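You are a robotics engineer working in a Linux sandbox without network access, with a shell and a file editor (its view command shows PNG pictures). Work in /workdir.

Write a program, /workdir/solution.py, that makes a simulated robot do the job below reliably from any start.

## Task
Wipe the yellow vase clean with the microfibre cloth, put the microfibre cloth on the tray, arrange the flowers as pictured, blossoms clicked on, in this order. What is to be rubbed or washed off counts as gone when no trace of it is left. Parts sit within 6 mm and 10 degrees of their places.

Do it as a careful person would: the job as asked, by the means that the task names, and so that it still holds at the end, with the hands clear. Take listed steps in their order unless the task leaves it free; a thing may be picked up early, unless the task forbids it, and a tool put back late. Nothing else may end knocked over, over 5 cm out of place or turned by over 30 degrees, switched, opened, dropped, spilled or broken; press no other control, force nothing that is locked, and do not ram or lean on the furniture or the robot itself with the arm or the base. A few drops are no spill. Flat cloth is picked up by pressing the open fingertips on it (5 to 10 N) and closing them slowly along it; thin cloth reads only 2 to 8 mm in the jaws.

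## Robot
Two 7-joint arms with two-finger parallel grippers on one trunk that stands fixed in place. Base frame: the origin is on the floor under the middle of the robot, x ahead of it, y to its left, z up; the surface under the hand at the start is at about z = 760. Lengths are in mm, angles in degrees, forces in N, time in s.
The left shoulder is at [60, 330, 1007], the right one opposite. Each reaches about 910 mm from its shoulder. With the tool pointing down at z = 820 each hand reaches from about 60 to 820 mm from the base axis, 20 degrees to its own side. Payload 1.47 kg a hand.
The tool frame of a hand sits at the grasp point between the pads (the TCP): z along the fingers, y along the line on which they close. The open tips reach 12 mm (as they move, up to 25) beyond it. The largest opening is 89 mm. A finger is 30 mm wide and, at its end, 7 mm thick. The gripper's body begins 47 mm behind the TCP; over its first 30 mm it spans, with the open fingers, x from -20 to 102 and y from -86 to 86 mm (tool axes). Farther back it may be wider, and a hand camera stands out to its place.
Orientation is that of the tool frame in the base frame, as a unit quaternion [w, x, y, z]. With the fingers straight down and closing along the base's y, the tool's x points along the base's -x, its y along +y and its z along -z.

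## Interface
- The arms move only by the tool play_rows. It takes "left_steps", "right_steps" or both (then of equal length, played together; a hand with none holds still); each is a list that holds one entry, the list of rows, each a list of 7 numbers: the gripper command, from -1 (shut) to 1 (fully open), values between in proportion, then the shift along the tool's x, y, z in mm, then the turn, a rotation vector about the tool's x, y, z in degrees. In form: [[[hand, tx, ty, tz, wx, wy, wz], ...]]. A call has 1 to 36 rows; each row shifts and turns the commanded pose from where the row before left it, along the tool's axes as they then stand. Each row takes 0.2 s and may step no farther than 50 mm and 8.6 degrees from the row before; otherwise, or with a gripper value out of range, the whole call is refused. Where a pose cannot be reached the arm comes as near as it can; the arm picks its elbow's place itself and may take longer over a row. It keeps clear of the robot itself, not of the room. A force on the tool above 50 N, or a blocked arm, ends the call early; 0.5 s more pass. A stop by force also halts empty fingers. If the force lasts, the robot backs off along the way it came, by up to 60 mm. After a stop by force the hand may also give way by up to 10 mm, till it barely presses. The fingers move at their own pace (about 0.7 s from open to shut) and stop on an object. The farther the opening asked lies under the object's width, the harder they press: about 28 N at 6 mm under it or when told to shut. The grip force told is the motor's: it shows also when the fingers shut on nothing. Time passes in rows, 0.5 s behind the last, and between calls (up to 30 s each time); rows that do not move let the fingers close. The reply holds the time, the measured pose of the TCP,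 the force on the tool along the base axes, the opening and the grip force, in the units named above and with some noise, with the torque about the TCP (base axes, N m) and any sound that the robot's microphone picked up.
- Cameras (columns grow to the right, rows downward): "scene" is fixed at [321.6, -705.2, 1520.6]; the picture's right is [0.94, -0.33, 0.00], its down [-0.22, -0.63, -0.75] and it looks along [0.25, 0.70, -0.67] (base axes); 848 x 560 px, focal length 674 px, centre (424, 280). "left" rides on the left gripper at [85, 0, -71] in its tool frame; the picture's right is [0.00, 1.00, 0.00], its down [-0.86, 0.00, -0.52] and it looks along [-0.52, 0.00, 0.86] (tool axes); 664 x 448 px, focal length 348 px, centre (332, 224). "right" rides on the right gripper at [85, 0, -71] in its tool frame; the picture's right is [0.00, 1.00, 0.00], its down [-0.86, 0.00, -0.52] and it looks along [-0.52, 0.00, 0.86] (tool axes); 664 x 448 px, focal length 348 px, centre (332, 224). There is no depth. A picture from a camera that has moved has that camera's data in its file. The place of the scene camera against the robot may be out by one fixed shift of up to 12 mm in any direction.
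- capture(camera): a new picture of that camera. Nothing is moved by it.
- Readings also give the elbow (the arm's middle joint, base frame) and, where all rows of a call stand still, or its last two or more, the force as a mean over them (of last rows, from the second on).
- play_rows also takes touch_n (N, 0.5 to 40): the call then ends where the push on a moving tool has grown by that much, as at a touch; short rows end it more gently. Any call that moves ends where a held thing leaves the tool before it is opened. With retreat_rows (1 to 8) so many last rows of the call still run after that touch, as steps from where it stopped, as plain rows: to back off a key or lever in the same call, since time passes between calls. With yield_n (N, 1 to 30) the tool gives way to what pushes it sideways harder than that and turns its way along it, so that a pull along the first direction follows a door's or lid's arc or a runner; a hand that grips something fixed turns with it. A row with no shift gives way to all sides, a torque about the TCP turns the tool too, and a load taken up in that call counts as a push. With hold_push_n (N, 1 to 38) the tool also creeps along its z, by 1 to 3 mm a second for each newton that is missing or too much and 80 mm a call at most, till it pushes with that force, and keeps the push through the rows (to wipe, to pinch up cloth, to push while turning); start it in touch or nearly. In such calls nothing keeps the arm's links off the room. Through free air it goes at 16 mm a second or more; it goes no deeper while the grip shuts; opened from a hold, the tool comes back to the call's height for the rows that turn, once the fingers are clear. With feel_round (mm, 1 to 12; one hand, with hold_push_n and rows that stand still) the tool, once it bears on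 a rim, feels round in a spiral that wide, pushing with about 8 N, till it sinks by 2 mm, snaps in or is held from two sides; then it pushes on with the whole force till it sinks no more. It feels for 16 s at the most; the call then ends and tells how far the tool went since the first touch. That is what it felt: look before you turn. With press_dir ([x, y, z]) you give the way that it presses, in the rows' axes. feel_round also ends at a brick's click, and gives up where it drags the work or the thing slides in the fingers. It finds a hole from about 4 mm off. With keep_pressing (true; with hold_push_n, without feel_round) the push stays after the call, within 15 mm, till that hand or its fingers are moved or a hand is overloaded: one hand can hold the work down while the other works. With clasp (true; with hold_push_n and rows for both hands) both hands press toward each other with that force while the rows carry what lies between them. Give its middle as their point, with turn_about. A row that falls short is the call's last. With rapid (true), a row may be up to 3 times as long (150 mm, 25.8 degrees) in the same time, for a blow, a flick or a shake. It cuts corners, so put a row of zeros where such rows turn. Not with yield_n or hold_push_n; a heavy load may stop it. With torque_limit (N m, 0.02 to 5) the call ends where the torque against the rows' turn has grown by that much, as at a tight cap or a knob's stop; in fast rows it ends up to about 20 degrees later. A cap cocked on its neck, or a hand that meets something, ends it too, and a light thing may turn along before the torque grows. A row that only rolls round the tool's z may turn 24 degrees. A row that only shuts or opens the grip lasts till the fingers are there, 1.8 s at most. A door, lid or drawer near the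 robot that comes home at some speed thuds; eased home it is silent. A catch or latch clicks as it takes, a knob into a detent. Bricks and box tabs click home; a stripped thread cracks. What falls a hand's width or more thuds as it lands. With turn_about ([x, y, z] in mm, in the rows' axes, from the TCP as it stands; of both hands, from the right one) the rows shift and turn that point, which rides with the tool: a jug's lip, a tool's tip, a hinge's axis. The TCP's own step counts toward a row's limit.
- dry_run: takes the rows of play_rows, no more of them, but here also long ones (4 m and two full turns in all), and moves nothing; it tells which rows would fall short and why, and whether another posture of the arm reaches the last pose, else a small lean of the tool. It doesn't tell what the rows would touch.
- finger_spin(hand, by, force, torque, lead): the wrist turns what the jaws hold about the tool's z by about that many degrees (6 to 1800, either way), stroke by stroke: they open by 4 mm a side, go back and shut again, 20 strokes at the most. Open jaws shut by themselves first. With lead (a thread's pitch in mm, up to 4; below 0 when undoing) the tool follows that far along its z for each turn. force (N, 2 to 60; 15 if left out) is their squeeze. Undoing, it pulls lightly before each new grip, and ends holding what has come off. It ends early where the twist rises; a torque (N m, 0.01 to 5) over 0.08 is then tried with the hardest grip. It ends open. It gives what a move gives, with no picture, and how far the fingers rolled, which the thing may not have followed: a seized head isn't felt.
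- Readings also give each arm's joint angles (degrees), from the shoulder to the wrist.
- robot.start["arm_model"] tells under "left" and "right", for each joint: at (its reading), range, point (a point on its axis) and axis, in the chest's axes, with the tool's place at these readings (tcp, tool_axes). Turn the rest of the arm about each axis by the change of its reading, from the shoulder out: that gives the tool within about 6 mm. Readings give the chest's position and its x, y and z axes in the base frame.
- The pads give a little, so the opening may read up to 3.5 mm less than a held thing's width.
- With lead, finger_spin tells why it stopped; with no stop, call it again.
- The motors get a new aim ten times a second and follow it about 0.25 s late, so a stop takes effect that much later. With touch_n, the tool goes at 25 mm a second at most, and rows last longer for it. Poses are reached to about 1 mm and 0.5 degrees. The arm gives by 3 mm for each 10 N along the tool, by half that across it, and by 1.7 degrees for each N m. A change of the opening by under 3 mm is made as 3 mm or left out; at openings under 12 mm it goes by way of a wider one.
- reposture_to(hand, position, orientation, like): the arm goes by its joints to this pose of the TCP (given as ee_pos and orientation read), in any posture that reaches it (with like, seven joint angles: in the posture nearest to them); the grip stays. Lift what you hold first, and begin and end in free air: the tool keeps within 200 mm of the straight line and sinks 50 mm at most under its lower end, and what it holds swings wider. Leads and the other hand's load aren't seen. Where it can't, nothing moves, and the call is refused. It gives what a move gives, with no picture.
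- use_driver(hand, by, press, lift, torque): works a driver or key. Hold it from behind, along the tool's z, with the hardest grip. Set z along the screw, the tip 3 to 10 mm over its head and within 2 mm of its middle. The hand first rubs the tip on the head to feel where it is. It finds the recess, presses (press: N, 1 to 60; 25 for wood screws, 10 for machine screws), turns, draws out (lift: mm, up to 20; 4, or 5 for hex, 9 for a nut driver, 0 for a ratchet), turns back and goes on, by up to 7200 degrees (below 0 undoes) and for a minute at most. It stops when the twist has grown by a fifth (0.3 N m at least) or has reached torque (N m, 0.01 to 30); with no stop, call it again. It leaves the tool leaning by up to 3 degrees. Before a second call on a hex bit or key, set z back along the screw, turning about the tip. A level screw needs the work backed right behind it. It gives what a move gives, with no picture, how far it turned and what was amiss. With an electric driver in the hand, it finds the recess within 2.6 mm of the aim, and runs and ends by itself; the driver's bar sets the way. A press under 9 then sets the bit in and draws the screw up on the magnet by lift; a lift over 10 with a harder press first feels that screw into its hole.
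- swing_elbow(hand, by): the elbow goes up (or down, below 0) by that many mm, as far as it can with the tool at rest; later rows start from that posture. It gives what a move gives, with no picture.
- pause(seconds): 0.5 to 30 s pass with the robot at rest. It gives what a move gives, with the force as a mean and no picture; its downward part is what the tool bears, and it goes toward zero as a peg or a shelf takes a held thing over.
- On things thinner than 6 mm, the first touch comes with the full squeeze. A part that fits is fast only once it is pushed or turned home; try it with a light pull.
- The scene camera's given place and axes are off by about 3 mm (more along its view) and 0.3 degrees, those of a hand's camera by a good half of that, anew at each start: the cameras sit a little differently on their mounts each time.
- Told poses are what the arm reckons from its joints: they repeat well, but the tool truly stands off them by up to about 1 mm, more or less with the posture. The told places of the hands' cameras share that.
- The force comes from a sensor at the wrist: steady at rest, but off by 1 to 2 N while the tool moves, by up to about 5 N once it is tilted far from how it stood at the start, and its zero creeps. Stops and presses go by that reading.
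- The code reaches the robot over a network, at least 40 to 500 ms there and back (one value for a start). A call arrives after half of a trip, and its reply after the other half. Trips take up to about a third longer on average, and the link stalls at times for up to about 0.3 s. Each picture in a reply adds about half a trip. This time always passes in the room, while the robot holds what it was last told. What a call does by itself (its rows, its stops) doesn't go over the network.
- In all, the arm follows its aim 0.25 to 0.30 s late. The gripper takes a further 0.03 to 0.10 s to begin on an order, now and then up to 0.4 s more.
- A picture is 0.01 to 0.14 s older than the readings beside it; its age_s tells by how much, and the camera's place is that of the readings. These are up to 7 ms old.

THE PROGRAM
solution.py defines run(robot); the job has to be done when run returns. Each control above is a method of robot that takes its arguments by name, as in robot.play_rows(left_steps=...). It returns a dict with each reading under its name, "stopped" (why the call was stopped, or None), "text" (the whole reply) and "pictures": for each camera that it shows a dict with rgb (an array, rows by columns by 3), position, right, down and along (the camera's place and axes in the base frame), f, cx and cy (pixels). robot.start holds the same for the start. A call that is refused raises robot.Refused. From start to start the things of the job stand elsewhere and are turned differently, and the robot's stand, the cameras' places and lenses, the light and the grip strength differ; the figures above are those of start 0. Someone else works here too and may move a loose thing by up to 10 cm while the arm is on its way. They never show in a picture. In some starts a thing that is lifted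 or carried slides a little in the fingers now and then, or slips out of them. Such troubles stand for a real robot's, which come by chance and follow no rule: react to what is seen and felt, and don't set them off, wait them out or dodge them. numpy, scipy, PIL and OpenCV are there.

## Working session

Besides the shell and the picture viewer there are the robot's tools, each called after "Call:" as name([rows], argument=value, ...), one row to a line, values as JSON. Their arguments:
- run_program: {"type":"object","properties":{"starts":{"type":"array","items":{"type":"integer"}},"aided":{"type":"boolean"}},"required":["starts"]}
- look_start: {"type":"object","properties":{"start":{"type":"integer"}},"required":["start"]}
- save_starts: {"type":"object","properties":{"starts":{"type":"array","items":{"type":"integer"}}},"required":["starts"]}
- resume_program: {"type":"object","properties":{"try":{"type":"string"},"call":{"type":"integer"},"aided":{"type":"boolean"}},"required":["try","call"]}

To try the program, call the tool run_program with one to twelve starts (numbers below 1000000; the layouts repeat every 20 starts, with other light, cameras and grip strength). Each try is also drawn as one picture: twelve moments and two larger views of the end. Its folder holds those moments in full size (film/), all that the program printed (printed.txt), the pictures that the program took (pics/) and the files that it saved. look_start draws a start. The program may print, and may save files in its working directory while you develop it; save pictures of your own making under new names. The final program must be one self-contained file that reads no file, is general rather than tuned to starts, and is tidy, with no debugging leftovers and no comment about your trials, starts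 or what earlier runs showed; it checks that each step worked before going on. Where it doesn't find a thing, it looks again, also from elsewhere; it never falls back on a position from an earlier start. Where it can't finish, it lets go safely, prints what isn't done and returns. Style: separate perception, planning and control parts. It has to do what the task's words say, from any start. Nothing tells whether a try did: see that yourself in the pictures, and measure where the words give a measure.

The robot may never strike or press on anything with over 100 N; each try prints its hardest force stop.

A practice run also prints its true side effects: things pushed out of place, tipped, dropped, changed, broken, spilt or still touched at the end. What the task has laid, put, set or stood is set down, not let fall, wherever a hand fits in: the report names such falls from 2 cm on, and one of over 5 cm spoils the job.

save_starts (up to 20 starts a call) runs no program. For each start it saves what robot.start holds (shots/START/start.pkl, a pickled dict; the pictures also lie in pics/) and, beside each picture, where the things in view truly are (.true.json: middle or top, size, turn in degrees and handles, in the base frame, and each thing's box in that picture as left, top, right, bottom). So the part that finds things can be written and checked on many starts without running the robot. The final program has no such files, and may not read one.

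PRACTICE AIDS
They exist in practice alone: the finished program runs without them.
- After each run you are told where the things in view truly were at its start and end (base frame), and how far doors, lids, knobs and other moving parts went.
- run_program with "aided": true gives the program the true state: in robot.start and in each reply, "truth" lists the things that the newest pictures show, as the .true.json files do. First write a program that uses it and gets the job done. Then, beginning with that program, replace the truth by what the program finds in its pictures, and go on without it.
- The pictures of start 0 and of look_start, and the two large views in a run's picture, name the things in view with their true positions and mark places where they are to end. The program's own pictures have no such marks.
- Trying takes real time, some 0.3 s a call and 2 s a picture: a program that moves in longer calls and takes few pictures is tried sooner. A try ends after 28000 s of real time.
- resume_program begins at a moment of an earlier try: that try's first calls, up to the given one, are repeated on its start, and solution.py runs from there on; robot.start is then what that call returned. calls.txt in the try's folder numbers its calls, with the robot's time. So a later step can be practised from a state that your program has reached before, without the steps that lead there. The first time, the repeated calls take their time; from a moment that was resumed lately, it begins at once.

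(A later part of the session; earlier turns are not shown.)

View /workdir/v/m.png

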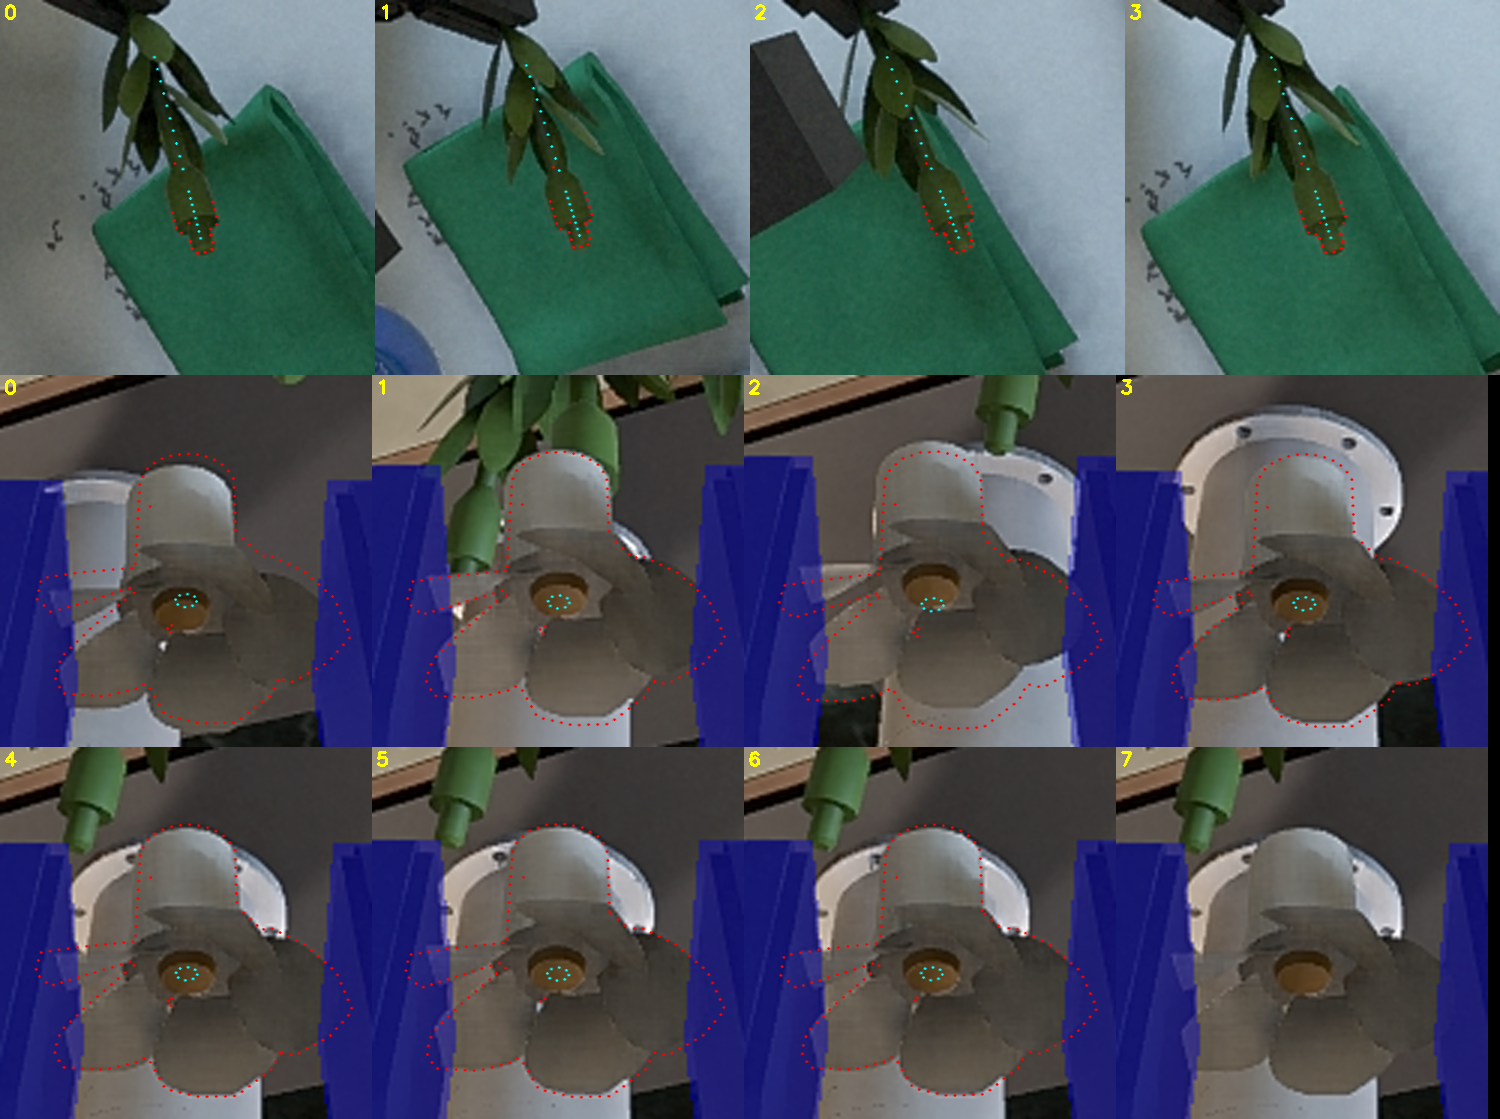

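```bash
cd /workdir; wc src/*; cat src/f_arm.py; cat src/g_cell.py
```

```text
   146    574   4474 src/a_head.py
   125    929   5999 src/b_shapes.py
   656   4213  33469 src/c_see.py
   245   1511  12983 src/d_plan.py
   522   3636  29806 src/e_scene.py
   139    668   6573 src/f_arm.py
   188   1088   9812 src/g_cell.py
   554   2700  26142 src/h_job.py
  2575  15319 129258 total
# =============================================================================
# Control: one arm
# =============================================================================
class Arm:
    """Moves one arm and keeps its readings."""

    def __init__(self, robot, side):
        self.robot, self.side = robot, side
        self.kinematics = Kinematics(robot.start, side)
        self.partner, self.held, self.parked = None, None, False
        self.command, self.heard = 1.0, ""
        self._read(robot.start)
        self.aim = self.refuge = self.tool  # the commanded pose, and the last one in free air

    def _read(self, reply):
        w, x, y, z = reply[f"{self.side}_orientation"]
        self.tool = pose(reply[f"{self.side}_ee_pos"], Rotation.from_quat([x, y, z, w]).as_matrix())
        self.joints = np.array(reply[f"{self.side}_joint angles"], float)
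        self.opening = float(reply[f"{self.side}_grip_width"])
        self.heard += str(reply.get("heard") or "")
        self.stopped = reply.get("stopped")
        if self.stopped:  # after a stop, the rows of both hands go on from where they stand
            self.aim, self.partner.aim = self.tool, self.partner.tool
        if self.held and self.opening < EMPTY:
            kind, self.held = self.held.part.kind, None
            raise Lost(f"the {NAMES[kind]} has slipped out of the {self.side} hand")

    def hand(self):
        return self.held.hand() if self.held else hand_balls(self.opening)

    def obstacles(self):
        return self.kinematics.obstacles(self.joints, self.hand())

    def load(self):
        """The held part where it is now."""
        return Part(self.held.part.kind, self.tool @ self.held.part.place)

    def play(self, rows, **options):
        """Play the rows; tells whether they ran to their end."""
        for i in range(0, len(rows), 36):
            steps = [[float(value) for value in row] for row in rows[i:i + 36]]
            try:
                self._read(self.robot.play_rows(**{f"{self.side}_steps": [steps]}, **options))
            except self.robot.Refused as refusal:
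                self.aim = self.tool
                raise Trouble(f"a move of the {self.side} hand was refused: {refusal}") from refusal
            if self.stopped:
                return False
        return True

    def move(self, *goals, step=45.0, opening=None, **options):
        """Go through the tool poses in straight lines; tells whether nothing stopped the hand."""
        if opening is not None:
            self.command = min(1.0, 2 * opening / FULL_OPENING - 1)
        rows = []
        for goal in goals:
            count = max(norm(origin(goal) - origin(self.aim)) / step, norm(turn_between(self.aim, goal)) / 8.4)
            way = blend(self.aim, goal, max(1, math.ceil(count)))
            rows += [[self.command, *origin(inverse(a) @ b), *turn_between(a, b)] for a, b in zip(way, way[1:])]
            self.aim = goal
        return self.play(rows, **options)

    def error(self, goal):
        return norm(origin(goal) - origin(self.tool)) + 2 * norm(turn_between(self.tool, goal))

    def head_for(self, *goals, **options):
        """Move through free air, as near to the last goal as the arm gets."""
        if not self.move(*goals, **options):
            raise Trouble(f"the {self.side} hand was stopped: {self.stopped}")
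        if self.error(goals[-1]) > 3.5:
            self.aim = self.tool

    def go(self, *goals, **options):
        """Move through free air and make sure of arriving."""
        self.head_for(*goals, **options)
        if self.error(goals[-1]) > 3.5:
            self.head_for(goals[-1], step=15)
        if self.error(goals[-1]) > 6:
            raise Trouble(f"the {self.side} hand does not arrive")

    def touch(self, goal, force, step=4.0):
        """Creep toward the goal; tells whether the hand met something on the way."""
        start = self.aim
        if self.move(goal, step=step, touch_n=force):
            return False
        way = unit(origin(goal) - origin(start))
        self.aim = pose(origin(start) + way * dot(way, origin(self.tool) - origin(start)), goal[:3, :3])
        return True

    def grip(self, opening):
        """Set the opening; 0 shuts the fingers with full force."""
        self.move(self.aim, opening=opening)
        return self.opening

    def seize(self, part, grip):
        """Shut the fingers on the part and make sure that they hold something of its width."""
        if not grip.widths[0] <= self.grip(0) <= grip.widths[1]:
            width = self.opening
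            self.grip(grip.opening)
            raise Trouble(f"the {self.side} hand shut to {width:.1f} mm on the {NAMES[part.kind]}'s {grip.name}")
        self.held = Held(Part(part.kind, inverse(self.tool) @ part.place), grip)

    def release(self):
        """Open the fingers; gives the part where it was let go."""
        part, opening, self.held = self.load(), self.held.grip.opening, None
        self.grip(opening)
        return part

    def press(self, force, direction, rows=3):
        """Push with that force in a direction of the base frame."""
        self.play([[self.command, 0, 0, 0, 0, 0, 0]] * rows, hold_push_n=force,
                  press_dir=(unit(direction) @ self.tool[:3, :3]).tolist())
        self.aim = self.tool

    def swing(self, goal, splits=3):
        """Go to the joint angles along the straight line in joint space."""
        way = origin(self.kinematics.forward(np.linspace(self.joints, goal, 9))[0])
        bulge = norm(way - np.linspace(way[0], way[-1], 9)).max()
        sag = min(way[0, 2], way[-1, 2]) - way[:, 2].min()
        tool = self.kinematics.forward(goal)[0][0]
        if splits == 0 or (bulge < 120 and sag < 25):
            x, y, z, w = Rotation.from_matrix(tool[:3, :3]).as_quat().tolist()
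            try:
                reply = self.robot.reposture_to(hand=self.side, position=origin(tool).tolist(),
                                                orientation=[w, x, y, z], like=goal.tolist())
            except self.robot.Refused:
                if splits == 0:
                    return self.go(tool)
            else:
                self.aim = self.refuge = tool
                self._read(reply)
                if self.stopped or self.error(tool) > 15:
                    self.aim = self.refuge = self.tool
                    raise Trouble(f"the {self.side} arm was stopped: {self.stopped}")
                return None
        self.swing((self.joints + goal) / 2, splits - 1)
        return self.swing(goal, splits - 1)


# =============================================================================
# Control: both arms in the scene
# =============================================================================
# Where each hand's camera stands for a survey, and the spot of the table that it looks at.
SURVEY = {"left": [((400, 300), (350, 280)), ((640, 260), (670, 270)), ((620, 40), (620, 40)), ((380, 60), (310, 60))],
          "right": [((340, -120), (280, -120)), ((580, -130), (580, -130)), ((570, -340), (570, -340)),
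                    ((340, -340), (290, -370))]}
SURVEY_HEIGHT = 1200.0
CROSS = np.array([(0, 1), (1, 0), (0, -1), (-1, 0)], float)  # ways for a hand to step aside, along its x and y
PROBES = np.vstack([(0, 0), CROSS[[1, 3, 0, 2]], 1.1 * np.array([(1, 1), (-1, -1), (1, -1), (-1, 1)]), 2 * CROSS[1::2]])


def views_of(seen):
    return [view for view, _ in seen]


def past_load(seen, part):
    """The views of a hand, without the part that sits so in its fingers."""
    return [view.without(part_pieces([Part(part.kind, tool @ part.place)])) for view, tool in seen]


class Cell:
    """Gets the arms about the table and keeps the scene up to date."""

    def __init__(self, robot):
        self.robot, self.scene, self.surveys = robot, None, 0
        self.fresh = None  # the kind of part that was next to be mounted at the last survey
        self.arms = {side: Arm(robot, side) for side in SIDES}
        self.arms["left"].partner, self.arms["right"].partner = self.arms["right"], self.arms["left"]

    def planner(self):
        return Planner(self.scene, {side: arm.kinematics for side, arm in self.arms.items()},
                       {side: arm.joints for side, arm in self.arms.items()})

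    def reach(self, arm):
        things = self.scene.obstacles() if self.scene else UNSEEN_TABLE
        return Reach(arm.kinematics, arm.hand(), things + arm.partner.obstacles())

    def travel(self, arm, joints):
        arm.parked = False
        beyond_table = (lambda points: self.scene.ground.inside(points) < 40) if arm.held else None
        reach = self.reach(arm)
        stops = reach.path(arm.joints, joints, 25, beyond_table) or reach.path(arm.joints, joints, 10, beyond_table)
        if stops is None:
            raise Trouble(f"the {arm.side} arm finds no clear path")
        for stop in stops:
            arm.swing(stop)

    def park(self, arm):
        if not arm.parked:
            self.travel(arm, parked(arm.kinematics, arm.side))
            arm.parked = True

    def call(self, side):
        """The arm of that side, with the other one out of its way."""
        self.park(self.arms[side].partner)
        return self.arms[side]

    def look(self, arm, target=None):
        """A view from the hand, without its fingers and without the other arm where that is before the target."""
        picture = self.robot.capture(camera=arm.side)["pictures"][arm.side]
        (centres,), radii = arm.partner.kinematics.balls(arm.partner.joints, hand_balls(arm.partner.opening))
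        depths = (centres - picture["position"]) @ picture["along"]
        limit = np.inf if target is None else (target - picture["position"]) @ picture["along"]
        balls = np.column_stack([centres, radii])[(depths > radii) & (depths < limit)]
        return View(picture, [carry(arm.tool, piece) for piece in finger_pieces(arm.opening)] + ball_pieces(balls))

    def peek(self, arm, target, offsets):
        """Views of the target with their tool poses: from about these offsets of the hand, and from where it waits."""
        reach, here, seen = self.reach(arm), arm.aim, []
        least = min(12.0, reach.gap(arm.joints)[0] - 1)
        x_shares, backs, y_shares = grid((1, 0.5, 0), (0, 25, 60), (1, 0.6))
        for x, y in offsets:
            steps = np.stack([x * x_shares, y * y_shares, -backs], 1)
            stages = [here @ pose(share * steps) for share in (0.35, 0.7, 1)]
            feasible = np.isfinite(reach.rate(stages, least, arm.joints)[1]) & (norm(steps[:, :2]) > 0)
            if feasible.any():
                arm.head_for(*[here] * bool(seen), stages[-1][feasible.argmax()])
                seen.append((self.look(arm, target), arm.tool))
        arm.go(here)
        seen.append((self.look(arm, target), arm.tool))
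        return seen

    def face(self, target, azimuth, elevation, distance):
        """Bring the camera that gets there best to see the target from about that direction; gives its arm or None."""
        plan = cheapest(self.planner().view(side, arm.hand(), target, azimuth, elevation, distance)
                        for side, arm in self.arms.items())
        if plan is None:
            return None
        arm = self.call(plan.side)
        self.travel(arm, plan.joints)
        return arm

    def flank(self, arm, sprig, plan):
        """Views of the sprig's top from around the planned place beside it, with the hand's load blanked out."""
        self.travel(arm, plan.joints)
        seen = self.peek(arm, carry(sprig, BUD_TOP * Z), 55 * CROSS[:3])
        return past_load(seen, arm.held.part) if arm.held else views_of(seen)

    def overview(self):
        """Views of the whole table from above; each time from somewhere else."""
        shift, views = 55 * heading(130.0 * self.surveys) * (self.surveys > 0), []
        self.surveys += 1
        for side, stations in SURVEY.items():
            arm = self.call(side)
            for station, spot in stations:
                position = shift + (*station, SURVEY_HEIGHT)
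                ahead = unit((position - arm.kinematics.points[0]) * (1, 1, 0)) + X
                sight = np.array([*spot, TABLE_Z]) + shift - position
                tools = shifted(frame(position, sight, np.cross(sight, ahead)) @ inverse(CAMERA_IN_TOOL), along(0, 40))
                joints, strain = self.reach(arm).rate([tools], 20)
                if np.isfinite(strain).any():
                    self.travel(arm, joints[np.isfinite(strain).argmax()])
                    views.append(self.look(arm))
        return views

    def survey(self):
        """Look over the table and find all that is not mounted yet."""
        views = self.overview()
        scene = self.scene or Scene(None, None)
        scene.ground = Ground.find(views, scene.ground)
        if scene.holder is None:
            place, score = find_vase(views)
            if score < CLEAR:
                raise Trouble("the vase is not seen")
            scene.vase = place
        else:
            self.follow_posy(views)
        scene.cloth, scene.loose, self.scene = find_cloth(views)[0], [], scene
        kinds = [kind for kind, _ in scene.steps_left()]
        self.fresh = next(iter(kinds), None)
        for kind in dict.fromkeys(kinds):
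            found = find_parts(blanked(views, scene.covers(kind)), kind, scene.spots_for(kind, 4),
                               kinds.count(kind) + (kind != "holder"))
            scene.loose += map(scene.ground.settle, found)
            views = blanked(views, part_pieces(found[:kinds.count(kind)]))

    def follow_posy(self, views):
        """Find the holder in the vase anew, at its place or nearby; tells whether it was found."""
        scene = self.scene

        def near(holder):
            flowers = part_pieces(replace(scene, holder=holder).flowers())
            return fit(blanked(views, flowers), HOLDER_LOOK, holder, (2.5, 2.5, 1, 0, 0, 3), 25)

        place, score = near(scene.holder)
        if score < SURE:
            for part in find_parts(views, "holder", spots(4, origin(scene.vase), 130) + HOLDER_SEAT * Z, 1):
                seat = origin(part.place) * (1, 1, 0) + origin(scene.holder) * Z
                other = near(nearest(frame(seat, Z, axis_of(part.place, 0)) @ turn(Z, (0, 90, 180, 270)), scene.holder))
                place, score = other if other[1] > score + 0.1 else (place, score)
        if score > (CLEAR if norm(origin(place) - origin(scene.holder)) > 10 else SURE):
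            scene.put_holder(place)
        return score > CLEAR

    def relocate(self, views, part):
        """Find the loose part anew in close views, at its place or nearby."""
        scene = self.scene
        others = [other for other in scene.loose if other is not part and other.score > CLEAR
                  and norm(other.middle() - part.middle()) > 15]
        stand, score = fit(views, STAND_LOOK, scene.ground.stand, (4, 4, 0, 0, 0, 1.5))
        if score > SURE:
            scene.ground.stand = stand
        views = blanked(views, scene.covers(part.kind) + part_pieces(others))
        stayed = refit_part(views, part)
        for radius in (24, 132):
            found = find_parts(views, part.kind, scene.spots_for(part.kind, 3, part.middle(), radius), 1)
            best = max([stayed, *found], key=lambda candidate: candidate.score)
            if best.score > CLEAR:
                break
        else:
            scene.loose.remove(part)
            raise (Lost if part.score > CLEAR else Trouble)(f"the {NAMES[part.kind]} is not where it was seen")
        if part.views and stayed.score > max(CLEAR, best.score - 0.08):  # the earlier close views still hold
            views = part.views + views
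            best = refit_part(views, part)
        by_buds = (find_standing(views, guess.place, scene.ground) for guess in (part, best) if guess.is_standing_sprig())
        best = next((sprig for sprig in by_buds if sprig.score > SURE_OF_BUD), best)
        part.place, part.score, part.views = scene.ground.settle(best).place, best.score, views[-9:]

    @staticmethod
    def withdraw(arm):
        """Draw the hand back to where it last was in free air."""
        if arm.error(arm.refuge) > 5:
            arm.aim = arm.tool
            arm.move(arm.refuge, step=20, opening=None if arm.held else max(arm.opening, 14))
```

```bash
cd /workdir; cat src/h_job.py
```

```text
# =============================================================================
# Control: wiping the vase
# =============================================================================
class Wiper:
    """Wipes the vase with one hand while the other one holds it, and lays the cloth on the tray."""

    MARK, TRACE = 40.0, 5.0  # mm2 of stain that count as a mark, and as a trace of one

    def __init__(self, cell):
        self.cell, self.clean, self.cloth_away = cell, False, False
        self.turned = 0.0   # how far the vase has been turned
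        self.wiped = None   # the mark as it lay before that
        self.passes = 0

    def advance(self):
        """Do the next thing that is left of the wiping."""
        for arm in self.cell.arms.values():
            if arm.held:
                return self.lay_cloth(arm)
        if self.clean:
            back = np.clip(wrap(VASE_FRONT - self.wiped.azimuth), -20, 20) - self.turned if self.wiped else 0.0
            return self.turn_vase(back) if abs(back) > 1 else self.check_cloth()
        mark = self.find_trace() if self.passes else self.inspect()
        self.clean = mark is None
        if mark:
            self.wiped = self.wiped or replace(mark, azimuth=mark.azimuth - self.turned)
            hold, start, wipe = self.cell.planner().wipe(mark)
            turning = wrap(wipe.facing - mark.azimuth)
            return self.turn_vase(turning) if abs(turning) > 1 else self.rub(hold, start, wipe)
        return None

    def watch_vase(self, views, azimuth):
        """Add a view of the vase from about that side, and find the vase in the views."""
        cell, scene = self.cell, self.cell.scene
        arm = cell.face(origin(scene.vase) + 75 * Z, azimuth, 45, 230)
        if arm:
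            views.append(cell.look(arm, origin(scene.vase)))
            place, score = find_vase(views, origin(scene.vase))
            if score < FAINT:
                raise Lost("the vase is not where it was seen")
            scene.vase = place

    def inspect(self):
        """Look at the vase from one side after the other till a whole mark shows; gives that mark."""
        views, mark = [], None
        for offset in (25, -25, 70, -70, 125, -125, 180):
            self.watch_vase(views, (self.wiped.azimuth + self.turned if self.wiped else 180.0) + offset)
            mark, seen = find_mark(views, self.cell.scene.vase, self.MARK)
            if mark and len(views) > 1 and covered(seen, mark):
                break
        return mark

    def find_trace(self):
        """What is left of the mark that was wiped, or None."""
        views, mark = [], replace(self.wiped, azimuth=self.wiped.azimuth + self.turned)
        for offset in (20, -20, 0, 45, -45):
            self.watch_vase(views, mark.azimuth + offset)
            trace, seen = find_mark(views, self.cell.scene.vase, self.TRACE, mark)
            if len(views) > 1 and covered(seen, mark):
                return trace
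        raise Trouble("the wiped spot is not seen")

    def hold_vase(self, arm, plan):
        """Take the vase by its rim."""
        cell, scene = self.cell, self.cell.scene
        cell.travel(arm, plan.joints)
        place, score = fit([cell.look(arm, origin(scene.vase))], VASE_LOOK, scene.vase, (2, 2, 0, 0, 0, 0))
        if score < FAINT:
            raise Lost("the vase is not where it was seen")
        tool, scene.vase = shifted(plan.tool, origin(place) - origin(scene.vase)), place
        arm.go(backed(tool, 25))
        if arm.touch(tool, 5, step=5):
            raise Lost("the hand meets the vase too soon")
        if not VASE_RIM_WIDTHS[0] < arm.grip(0) < VASE_RIM_WIDTHS[1]:
            self.let_go(arm)
            raise Lost("the vase's rim is not in the fingers")

    @staticmethod
    def let_go(arm):
        arm.grip(FULL_OPENING)
        arm.refuge = backed(arm.aim, HOVER)
        arm.go(arm.refuge)

    def turn_vase(self, turning):
        """Turn the vase where it stands."""
        cell = self.cell
        for share in (1, 0.5, 0.25):
            plan = cheapest(cell.planner().rim(side, share * turning) for side in SIDES)
            if plan:
                break
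        else:
            raise Trouble("the vase cannot be turned")
        arm = cell.call(plan.side)
        arm.grip(FULL_OPENING)
        self.hold_vase(arm, plan)
        axis, start = pose(origin(cell.scene.vase)), arm.tool
        try:
            arm.go(*(axis @ turn(Z, np.linspace(0, share * turning, 11)[1:]) @ inverse(axis) @ arm.aim))
        finally:
            self.turned += azimuth_of(carry(pose(axes=arm.tool[:3, :3] @ start[:3, :3].T), X))
            self.let_go(arm)

    def rub(self, hold, start, wipe):
        """Rub over the mark with the cloth, harder at each pass, while the other hand holds the vase."""
        cell, height = self.cell, wipe.mark.height
        hand, keeper = cell.call(start.side), cell.arms[hold.side]
        keeper.grip(FULL_OPENING)
        self.pinch_cloth(hand)
        cell.travel(hand, start.joints)
        self.hold_vase(keeper, hold)
        try:
            wipe.foot = origin(cell.scene.vase)
            hand.go(wipe.ready(), wipe.tool(0, height, 38))
            if not hand.touch(wipe.tool(0, height, 0), 3, step=5):
                raise Trouble("the cloth does not meet the vase")
            offset = dot(origin(hand.tool) - origin(wipe.tool(0, height, 0)), heading(wipe.facing, 15))
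            depth, self.passes = min(3 + 2 * self.passes, 9), self.passes + 1
            if not hand.move(*wipe.strokes((-1, 0, 1), offset - depth),
                             *wipe.strokes((0.5, 1.5, -0.5, -1.5, 0), offset - depth - 2),
                             wipe.tool(0, height, offset + 20), hand.refuge):
                raise Trouble(f"the wiping hand was stopped: {hand.stopped}")
        finally:
            cell.withdraw(hand)
            self.let_go(keeper)

    def pinch_cloth(self, arm):
        cell, scene = self.cell, self.cell.scene
        arm.grip(BY_FOLD.opening)
        for _ in range(5):
            if scene.cloth is None:
                break
            toward = unit((arm.kinematics.points[0] - scene.cloth) * (1, 1, 0))
            points = scene.cloth + np.outer((0, 12, 24), toward) + (scene.ground.height(scene.cloth) - TABLE_Z) * Z
            plan = cell.planner().cloth(arm.side, points)
            if plan is None:
                raise Trouble("the cloth is out of reach")
            cell.travel(arm, plan.joints)
            before, scene.cloth = scene.cloth, find_cloth([cell.look(arm, scene.cloth)])[0]
            if scene.cloth is None or norm(scene.cloth - before) > 12:
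                continue
            arm.go(shifted(plan.tool, 22 * Z))
            if arm.touch(shifted(plan.tool, -16 * Z), 4, step=5):
                commands = [*(2 * np.linspace(52, 4, 7) / FULL_OPENING - 1), -1]
                arm.play([[command, 0, 0, 0, 0, 0, 0] for command in commands], hold_push_n=7)
                arm.command, arm.aim = -1.0, arm.tool
                arm.go(arm.refuge)
                if BY_FOLD.widths[0] < arm.opening < BY_FOLD.widths[1]:
                    arm.held, scene.cloth = Held(Part("cloth", pose(30 * Z)), BY_FOLD), None
                    return
            arm.go(arm.refuge, opening=BY_FOLD.opening)
        raise Lost("the cloth is not picked up")

    def lay_cloth(self, arm):
        cell, scene = self.cell, self.cell.scene
        points = carry(scene.ground.tray, np.array([(-15, 0, 5), (-30, 15, 5), (-50, 30, 5), (-75, 45, 5)], float))
        plan = cell.planner().cloth(arm.side, points)
        if plan is None:
            raise Trouble("the tray is out of reach")
        cell.travel(cell.call(arm.side), plan.joints)
        arm.go(shifted(plan.tool, 22 * Z), step=30)
        arm.touch(shifted(plan.tool, -5 * Z), 3, step=5)
        scene.cloth = origin(arm.release().place) * (1, 1, 0) + TABLE_Z * Z
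        arm.go(arm.refuge)

    def check_cloth(self):
        """Make sure that the cloth lies on the tray, and pick it up if it does not."""
        cell, scene = self.cell, self.cell.scene
        arm = cell.face(origin(scene.ground.tray), 170, 65, 330)
        scene.cloth = find_cloth([cell.look(arm)])[0] if arm else scene.cloth
        if scene.cloth is None:
            raise Lost("the cloth is not seen")
        self.cloth_away = (np.abs(carry(inverse(scene.ground.tray), scene.cloth))[:2]
                           < TRAY_SIZE[:2] / 2 - CLOTH_RADIUS).all()
        if not self.cloth_away:
            plan = cheapest(cell.planner().cloth(side, scene.cloth[None]) for side in SIDES)
            if plan is None:
                raise Trouble("the cloth is out of reach")
            self.pinch_cloth(cell.call(plan.side))


# =============================================================================
# Control: building the posy
# =============================================================================
class Florist:
    """Mounts the holder, the sprigs and the blossoms."""

    def __init__(self, cell):
        self.cell = cell
        self.unheard = set()  # tubes whose blossoms were pressed on without a click

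    def advance(self, kind, tube):
        """Do the next thing that brings a part of that kind to its tube."""
        cell = self.cell
        arm = next((arm for arm in cell.arms.values() if arm.held), None)
        if arm is None:
            return self.pick(kind, tube)
        if arm.held.part.kind == kind and arm.held.grip.use == "pass":
            plan = cell.planner().show(arm.side, arm.held, tube)
            if plan:
                return self.hand_over(arm, plan, tube)
        elif arm.held.part.kind == kind and arm.held.grip.use == "mount" and arm.held.misses < 2:
            plan = cell.planner().put(arm.side, arm.held, tube)
            if plan:
                cell.travel(cell.call(arm.side), plan.joints)
                return {"holder": self.seat, "sprig": self.plant}.get(kind, self.click)(arm, plan, tube)
        return self.set_down(arm)

    def pick(self, kind, tube):
        """Take up the handiest part of that kind, unless a closer look calls for another plan."""
        cell, scene = self.cell, self.cell.scene
        parts = [part for part in scene.loose if part.kind == kind]
        first = cell.planner().pick(parts, tube) if parts else None
        if first is None:
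            raise Lost(f"no {NAMES[kind]} is seen within reach")
        arm, part = cell.call(first.side), first.part
        arm.grip(first.grip.opening)
        cell.travel(arm, first.joints)
        ahead = carry(inverse(arm.aim), part.middle())[0] - 5
        cell.relocate(views_of(cell.peek(arm, part.middle(), [(ahead, 45), (ahead, -45)])), part)
        plan = cell.planner().pick([part], tube)
        if plan is None or plan.side != arm.side or arm.error(backed(plan.tool, HOVER)) > 80:
            return
        if plan.grip is not first.grip:
            arm.grip(plan.grip.opening)
        cell.travel(arm, plan.joints)
        look = PART_LOOKS[kind]
        if match([cell.look(arm, part.middle())], look, part.place) < 0.4 * match(part.views[-1:], look, part.place):
            return
        for other in scene.loose:  # the fingers may disturb them
            other.views = []
        scene.misses.append(plan.tool)
        self.close_in(arm, plan.tool)
        arm.seize(part, plan.grip)
        scene.misses.pop()
        scene.loose.remove(part)
        arm.refuge = shifted(arm.aim, lift_of(part))
        arm.go(arm.refuge, step=20)

    @staticmethod
    def close_in(arm, tool):
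        """Bring the open fingers around a part."""
        arm.go(backed(tool, 24))
        if arm.touch(tool, 4, step=5):
            if dot(origin(tool) - origin(arm.tool), axis_of(tool)) > 3:
                raise Trouble(f"the {arm.side} fingers meet something on their way")
            arm.move(backed(arm.aim, 1))

    def hand_over(self, giver, showing, tube):
        """Pass the sprig to the other hand, which takes it by the bud; if that fails, lay it down."""
        cell, taker = self.cell, giver.partner
        cell.park(taker)
        cell.travel(giver, showing.joints)
        taker.grip(FULL_OPENING)
        try:
            sprig = giver.load()
            plan = cell.planner().flank(taker.side, taker.hand(), sprig.place, (5, 25), giver.obstacles())
            if plan is None:
                raise Trouble("the bud cannot be looked at")
            sprig = find_shown(cell.flank(taker, sprig.place, plan), sprig, giver.held.grip, axis_of(giver.tool, 1))
            if sprig.score < SURE:
                raise Trouble("the bud is not made out in the hand")
            giver.held.part.place = inverse(giver.tool) @ sprig.place
            planner = cell.planner()
            plan = planner.take(taker.side, sprig.place, giver.kinematics.obstacles(giver.joints, giver.held.leaving()),
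                                planner.lean_costs(taker.side, "sprig", tube))
            if plan is None:  # it has to be shown in another way
                return
            taker.grip(BY_BUD.opening)
            cell.travel(taker, plan.joints)
            self.close_in(taker, plan.tool)
            taker.seize(sprig, BY_BUD)
        except Trouble:
            cell.withdraw(taker)
            self.set_down(giver)
            raise
        giver.release()
        taker.refuge, giver.refuge = taker.aim, backed(giver.aim, HOVER)
        giver.go(giver.refuge)

    def set_down(self, arm):
        """Set what the hand holds on a free spot of the table."""
        cell = self.cell
        if arm.held.part.kind in BLOSSOM_LOOKS:
            part = find_held([(cell.look(arm), arm.tool)], arm.held.part, arm.held.grip)
            arm.held.part = part if part.score > CLEAR else arm.held.part
        plan = cell.planner().rest(arm.side, arm.held)
        if plan is None:
            raise Trouble(f"there is no room to set the {NAMES[arm.held.part.kind]} down")
        cell.travel(cell.call(arm.side), plan.joints)
        arm.go(shifted(plan.tool, 14 * Z))
        arm.touch(shifted(plan.tool, -6 * Z), 2.5, step=3)
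        cell.scene.loose.append(arm.release())
        arm.go(backed(arm.aim, 40), arm.refuge)

    def study(self, arm, target, offsets):
        """Measure how the part sits in the waiting hand; gives views of the target with that part blanked out."""
        seen = self.cell.peek(arm, target, offsets)
        part = find_held(seen, arm.held.part, arm.held.grip)
        if part.score < CLEAR:
            self.set_down(arm)
            raise Trouble(f"the {NAMES[part.kind]} is not made out in the hand")
        arm.held.part = part
        return past_load(seen, part)

    def aim_at(self, arm, plan, tube):
        """The tool pose that mounts the part as it now sits, or None if that is far from the planned one."""
        seats = self.cell.scene.seats(arm.held.part.kind, tube)
        if arm.held.part.kind != "holder":
            seats = seats[0] @ turn(Z, np.arange(360.0))
        tool = nearest(seats @ inverse(arm.held.part.place), plan.tool)
        near = norm(origin(tool) - origin(plan.tool)) < 20 and norm(turn_between(tool, plan.tool)) < 10
        return tool if near else None

    def seat(self, arm, plan, tube):
        """Set the holder into the vase."""
        cell, scene = self.cell, self.cell.scene
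        views = self.study(arm, origin(scene.vase) + 100 * Z, 55 * CROSS)
        place, score = max(fit(views, VASE_LOOK, scene.vase, (3, 3, 0, 0, 0, 0)), find_vase(views, origin(scene.vase)),
                           key=lambda found: found[1])
        if score < FAINT:
            raise Lost("the vase is not where it was seen")
        scene.vase = place
        tool = self.aim_at(arm, plan, tube)
        if tool is None:
            return
        arm.go(shifted(tool, 32 * Z))
        arm.touch(shifted(tool, -6 * Z), 4)
        if dot(origin(arm.tool) - origin(tool), Z) > 5:
            raise Trouble("the holder catches on the vase's rim")
        holder = arm.release()
        arm.refuge = backed(arm.aim, HOVER)
        arm.go(arm.refuge)
        holder = refit_part(views_of(cell.peek(arm, holder.middle(), 40 * CROSS[::2])), holder)
        if holder.score < CLEAR:
            raise Lost("the holder is not seen in the vase")
        if abs(origin(holder.place)[2] - TABLE_Z - HOLDER_SEAT) > 5 or angle_between(axis_of(holder.place), Z) > 7:
            scene.loose.append(holder)
            raise Trouble("the holder does not sit straight")
        scene.put_holder(holder.place)

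    @staticmethod
    def feel_in(arm, tool, out, depth, offsets, force, slant=np.zeros(3)):
        """Bring a peg and its hole together along the direction out, trying the sideways offsets in turn.

        At the tool pose they are home, so deep inside each other. For each mm by which the hole's rim
        is met too early, that pose is shifted by slant.
        """
        across = frame(np.zeros(3), out, axis_of(tool, 0))[:3, :2]
        for offset in offsets @ across.T:
            start, goal = shifted(tool, offset + (depth + 5) * out), shifted(tool, offset - (5 + depth / 4) * out)
            arm.go(start)
            met = arm.touch(goal, force, step=force)  # the lighter the touch, the shorter the rows
            short = dot(origin(arm.tool) - origin(tool), out)
            if met and short < min(depth / 2, 5):
                return
            arm.move(start, step=20)
            if not met:
                break
            early = short + 1 - depth
            tool = shifted(tool, early * slant * (abs(early) < 10))
        arm.held.misses += 1
        raise Trouble(f"the {NAMES[arm.held.part.kind]} does not find its seat")

    def plant(self, arm, plan, tube):
        """Stick the sprig's stem into its tube."""
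        cell, scene = self.cell, self.cell.scene
        if not cell.follow_posy(self.study(arm, origin(scene.holder), 55 * CROSS)):
            raise Lost("the holder is not where it was seen")
        tool, seat = self.aim_at(arm, plan, tube), scene.seats("sprig", tube)[0]
        if tool is None:
            return
        sight = origin(seat) - carry(tool, origin(CAMERA_IN_TOOL))  # along it, the stem's end is known least
        self.feel_in(arm, tool, axis_of(seat), SPRIG_SINKS, 2.5 * PROBES[[0, 0, 1, 2, 3, 4]], 3.0,
                     sight / dot(sight, axis_of(seat)))
        arm.release()
        scene.sprigs[tube] = inverse(scene.holder) @ seat
        arm.refuge = backed(arm.aim, 40)
        arm.go(arm.refuge)
        self.review(arm, [tube])

    def click(self, arm, plan, tube):
        """Press the blossom onto the peg of its sprig."""
        cell, scene = self.cell, self.cell.scene
        views = self.study(arm, carry(scene.sprig(tube).place, BUD_TOP * Z), 35 * CROSS)
        if arm.held.misses or not self.follow(views, tube):
            self.seek(tube)
            cell.travel(arm, plan.joints)
        tool, sprig = self.aim_at(arm, plan, tube), scene.sprig(tube).place
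        if tool is None:
            return
        arm.heard = ""
        self.feel_in(arm, tool, axis_of(sprig), PEG_SINKS, 1.6 * PROBES, 2.0)
        clicked = self.press_home(arm, tube, (15, 18))
        arm.release()
        scene.blossoms.add(tube)
        arm.refuge = backed(arm.aim, 40)
        arm.go(arm.refuge)
        self.review(arm, [tube])
        if not clicked:
            self.nudge(tube)

    def press_home(self, arm, tube, forces):
        """Press on the blossom with one force after the other; tells whether it has clicked."""
        scene = self.cell.scene
        # Aimed at the vase's belly, the push tips neither the holder nor the vase.
        push = origin(scene.vase) + 55 * Z - carry(scene.sprig(tube).place, BUD_TOP * Z)
        for force in forces:
            if "snap" not in arm.heard:
                arm.press(force, push)
        return "snap" in arm.heard

    def nudge(self, tube):
        """Press a blossom that has not clicked with the shut fingertips, which cannot slide on it."""
        cell = self.cell
        self.unheard.add(tube)
        plan = cheapest(cell.planner().nudge(side, tube) for side in SIDES)
        if plan:
            arm = cell.call(plan.side)
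            cell.travel(arm, plan.joints)
            arm.grip(0)
            arm.heard = ""
            arm.go(backed(plan.tool, 4))
            if arm.touch(backed(plan.tool, -14), 2, step=2) and self.press_home(arm, tube, (20, 26)):
                self.unheard.remove(tube)
            arm.go(arm.refuge)
            self.review(arm, [tube])

    def follow(self, views, tube, look=BUD_LOOK, least=SURE_OF_BUD):
        """Whether the views show the blossom of that tube in its place, or else its bud; notes how the sprig leans."""
        scene = self.cell.scene

        def find():
            seat = scene.seats("sprig", tube)[0]
            crowned = tube in scene.blossoms
            return find_crowned(views, blossom_colour(tube), seat) if crowned else find_planted(views, look, seat, least)

        place = find()
        if place is None and self.cell.follow_posy(views):
            place = find()
        if place is not None:
            scene.sprigs[tube] = inverse(scene.holder) @ place
        return place is not None

    def seek(self, tube):
        """Look from other places for what was last mounted in the tube; strike it off if it is not there."""
        cell, scene, tried = self.cell, self.cell.scene, []
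        arms = [arm for arm in cell.arms.values() if arm.held] or cell.arms.values()
        elevations = (50, 70) if tube in scene.blossoms else (5, 25)
        for _ in range(3):
            sprig = scene.sprig(tube).place
            plan = cheapest(cell.planner().flank(arm.side, arm.hand(), sprig, elevations, tried=tried) for arm in arms)
            if plan is None:
                raise Trouble("the posy cannot be looked at")
            tried.append(plan.tool)
            if self.follow(cell.flank(cell.call(plan.side), sprig, plan), tube, TOP_LOOK, SURE):
                return
        if tube in scene.blossoms:
            scene.blossoms.remove(tube)
        else:
            del scene.sprigs[tube]
        raise Lost("a flower is not seen in its place")

    def review(self, arm, tubes):
        """Make sure of what was last mounted in the tubes: from the waiting hand, and then from elsewhere."""
        target = np.mean([carry(self.cell.scene.sprig(tube).place, BUD_TOP * Z) for tube in tubes], axis=0)
        views = views_of(self.cell.peek(arm, target, 35 * CROSS[:3])) if arm else []
        for tube in tubes:
            if not (views and self.follow(views, tube)):
                self.seek(tube)


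# =============================================================================
# Control: the job
# =============================================================================
class Job:
    """Takes the steps in their order, and recovers from troubles as long as there is hope."""

    def __init__(self, robot):
        self.cell = Cell(robot)
        self.wiper, self.florist = Wiper(self.cell), Florist(self.cell)
        self.lost, self.checked = True, False

    def next_step(self):
        """The name of the first step that is not done and the call that takes it further, or None."""
        if not self.wiper.cloth_away:
            return "wiping", self.wiper.advance
        for step in self.cell.scene.steps_left():
            return step, lambda: self.mount(*step)
        return None if self.checked else ("check", self.check)

    def mount(self, kind, tube):
        scene = self.cell.scene
        idle = not any(arm.held for arm in self.cell.arms.values())
        if idle and self.cell.fresh != kind and not any(part.kind == kind and part.score > SURE for part in scene.loose):
            self.cell.survey()  # what lay over the part may be gone by now
        self.florist.advance(kind, tube)

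    def check(self):
        """Look whether all still holds."""
        scene = self.cell.scene
        self.florist.review(self.cell.face(carry(scene.sprig(0).place, BUD_TOP * Z), 180, 70, 200), sorted(scene.blossoms))
        self.wiper.check_cloth()
        self.checked = self.wiper.cloth_away

    def put_down(self, arm):
        if arm.held:
            (self.wiper.lay_cloth if arm.held.grip is BY_FOLD else self.florist.set_down)(arm)

    def work(self):
        calls, troubles = collections.Counter(), collections.Counter()
        while self.next_step():
            name, advance = self.next_step()
            calls[name] += 1
            if calls[name] > 30 or troubles[name] > 7:
                return
            try:
                for arm in self.cell.arms.values():
                    self.cell.withdraw(arm)
                if self.lost:
                    for arm in self.cell.arms.values():
                        self.put_down(arm)
                    self.cell.survey()
                    self.lost = False
                advance()
            except Trouble as trouble:
                print(f"Trouble: {trouble}.")
                self.lost |= isinstance(trouble, Lost)
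                troubles[name] += 1

    def finish(self):
        """Put down whatever a hand still holds and take the hands away."""
        for arm in self.cell.arms.values():
            for _ in range(3):
                try:
                    self.cell.withdraw(arm)
                    self.put_down(arm)
                    self.cell.park(arm)
                    break
                except Trouble as trouble:
                    print(f"Trouble: {trouble}.")

    def report(self):
        scene = self.cell.scene
        left = ["wiping the vase"] * (not self.wiper.clean) + ["the cloth on the tray"] * (not self.wiper.cloth_away)
        left += [f"mounting a {NAMES[kind]}" for kind, _ in scene.steps_left()] if scene else ["the posy"]
        left += [f"the click of a {NAMES[blossom_colour(tube)]}" for tube in self.florist.unheard]
        print("Not done: " + "; ".join(left) + "." if left else "Done.")


def run(robot):
    job = Job(robot)
    job.work()
    job.finish()
    job.report()
```

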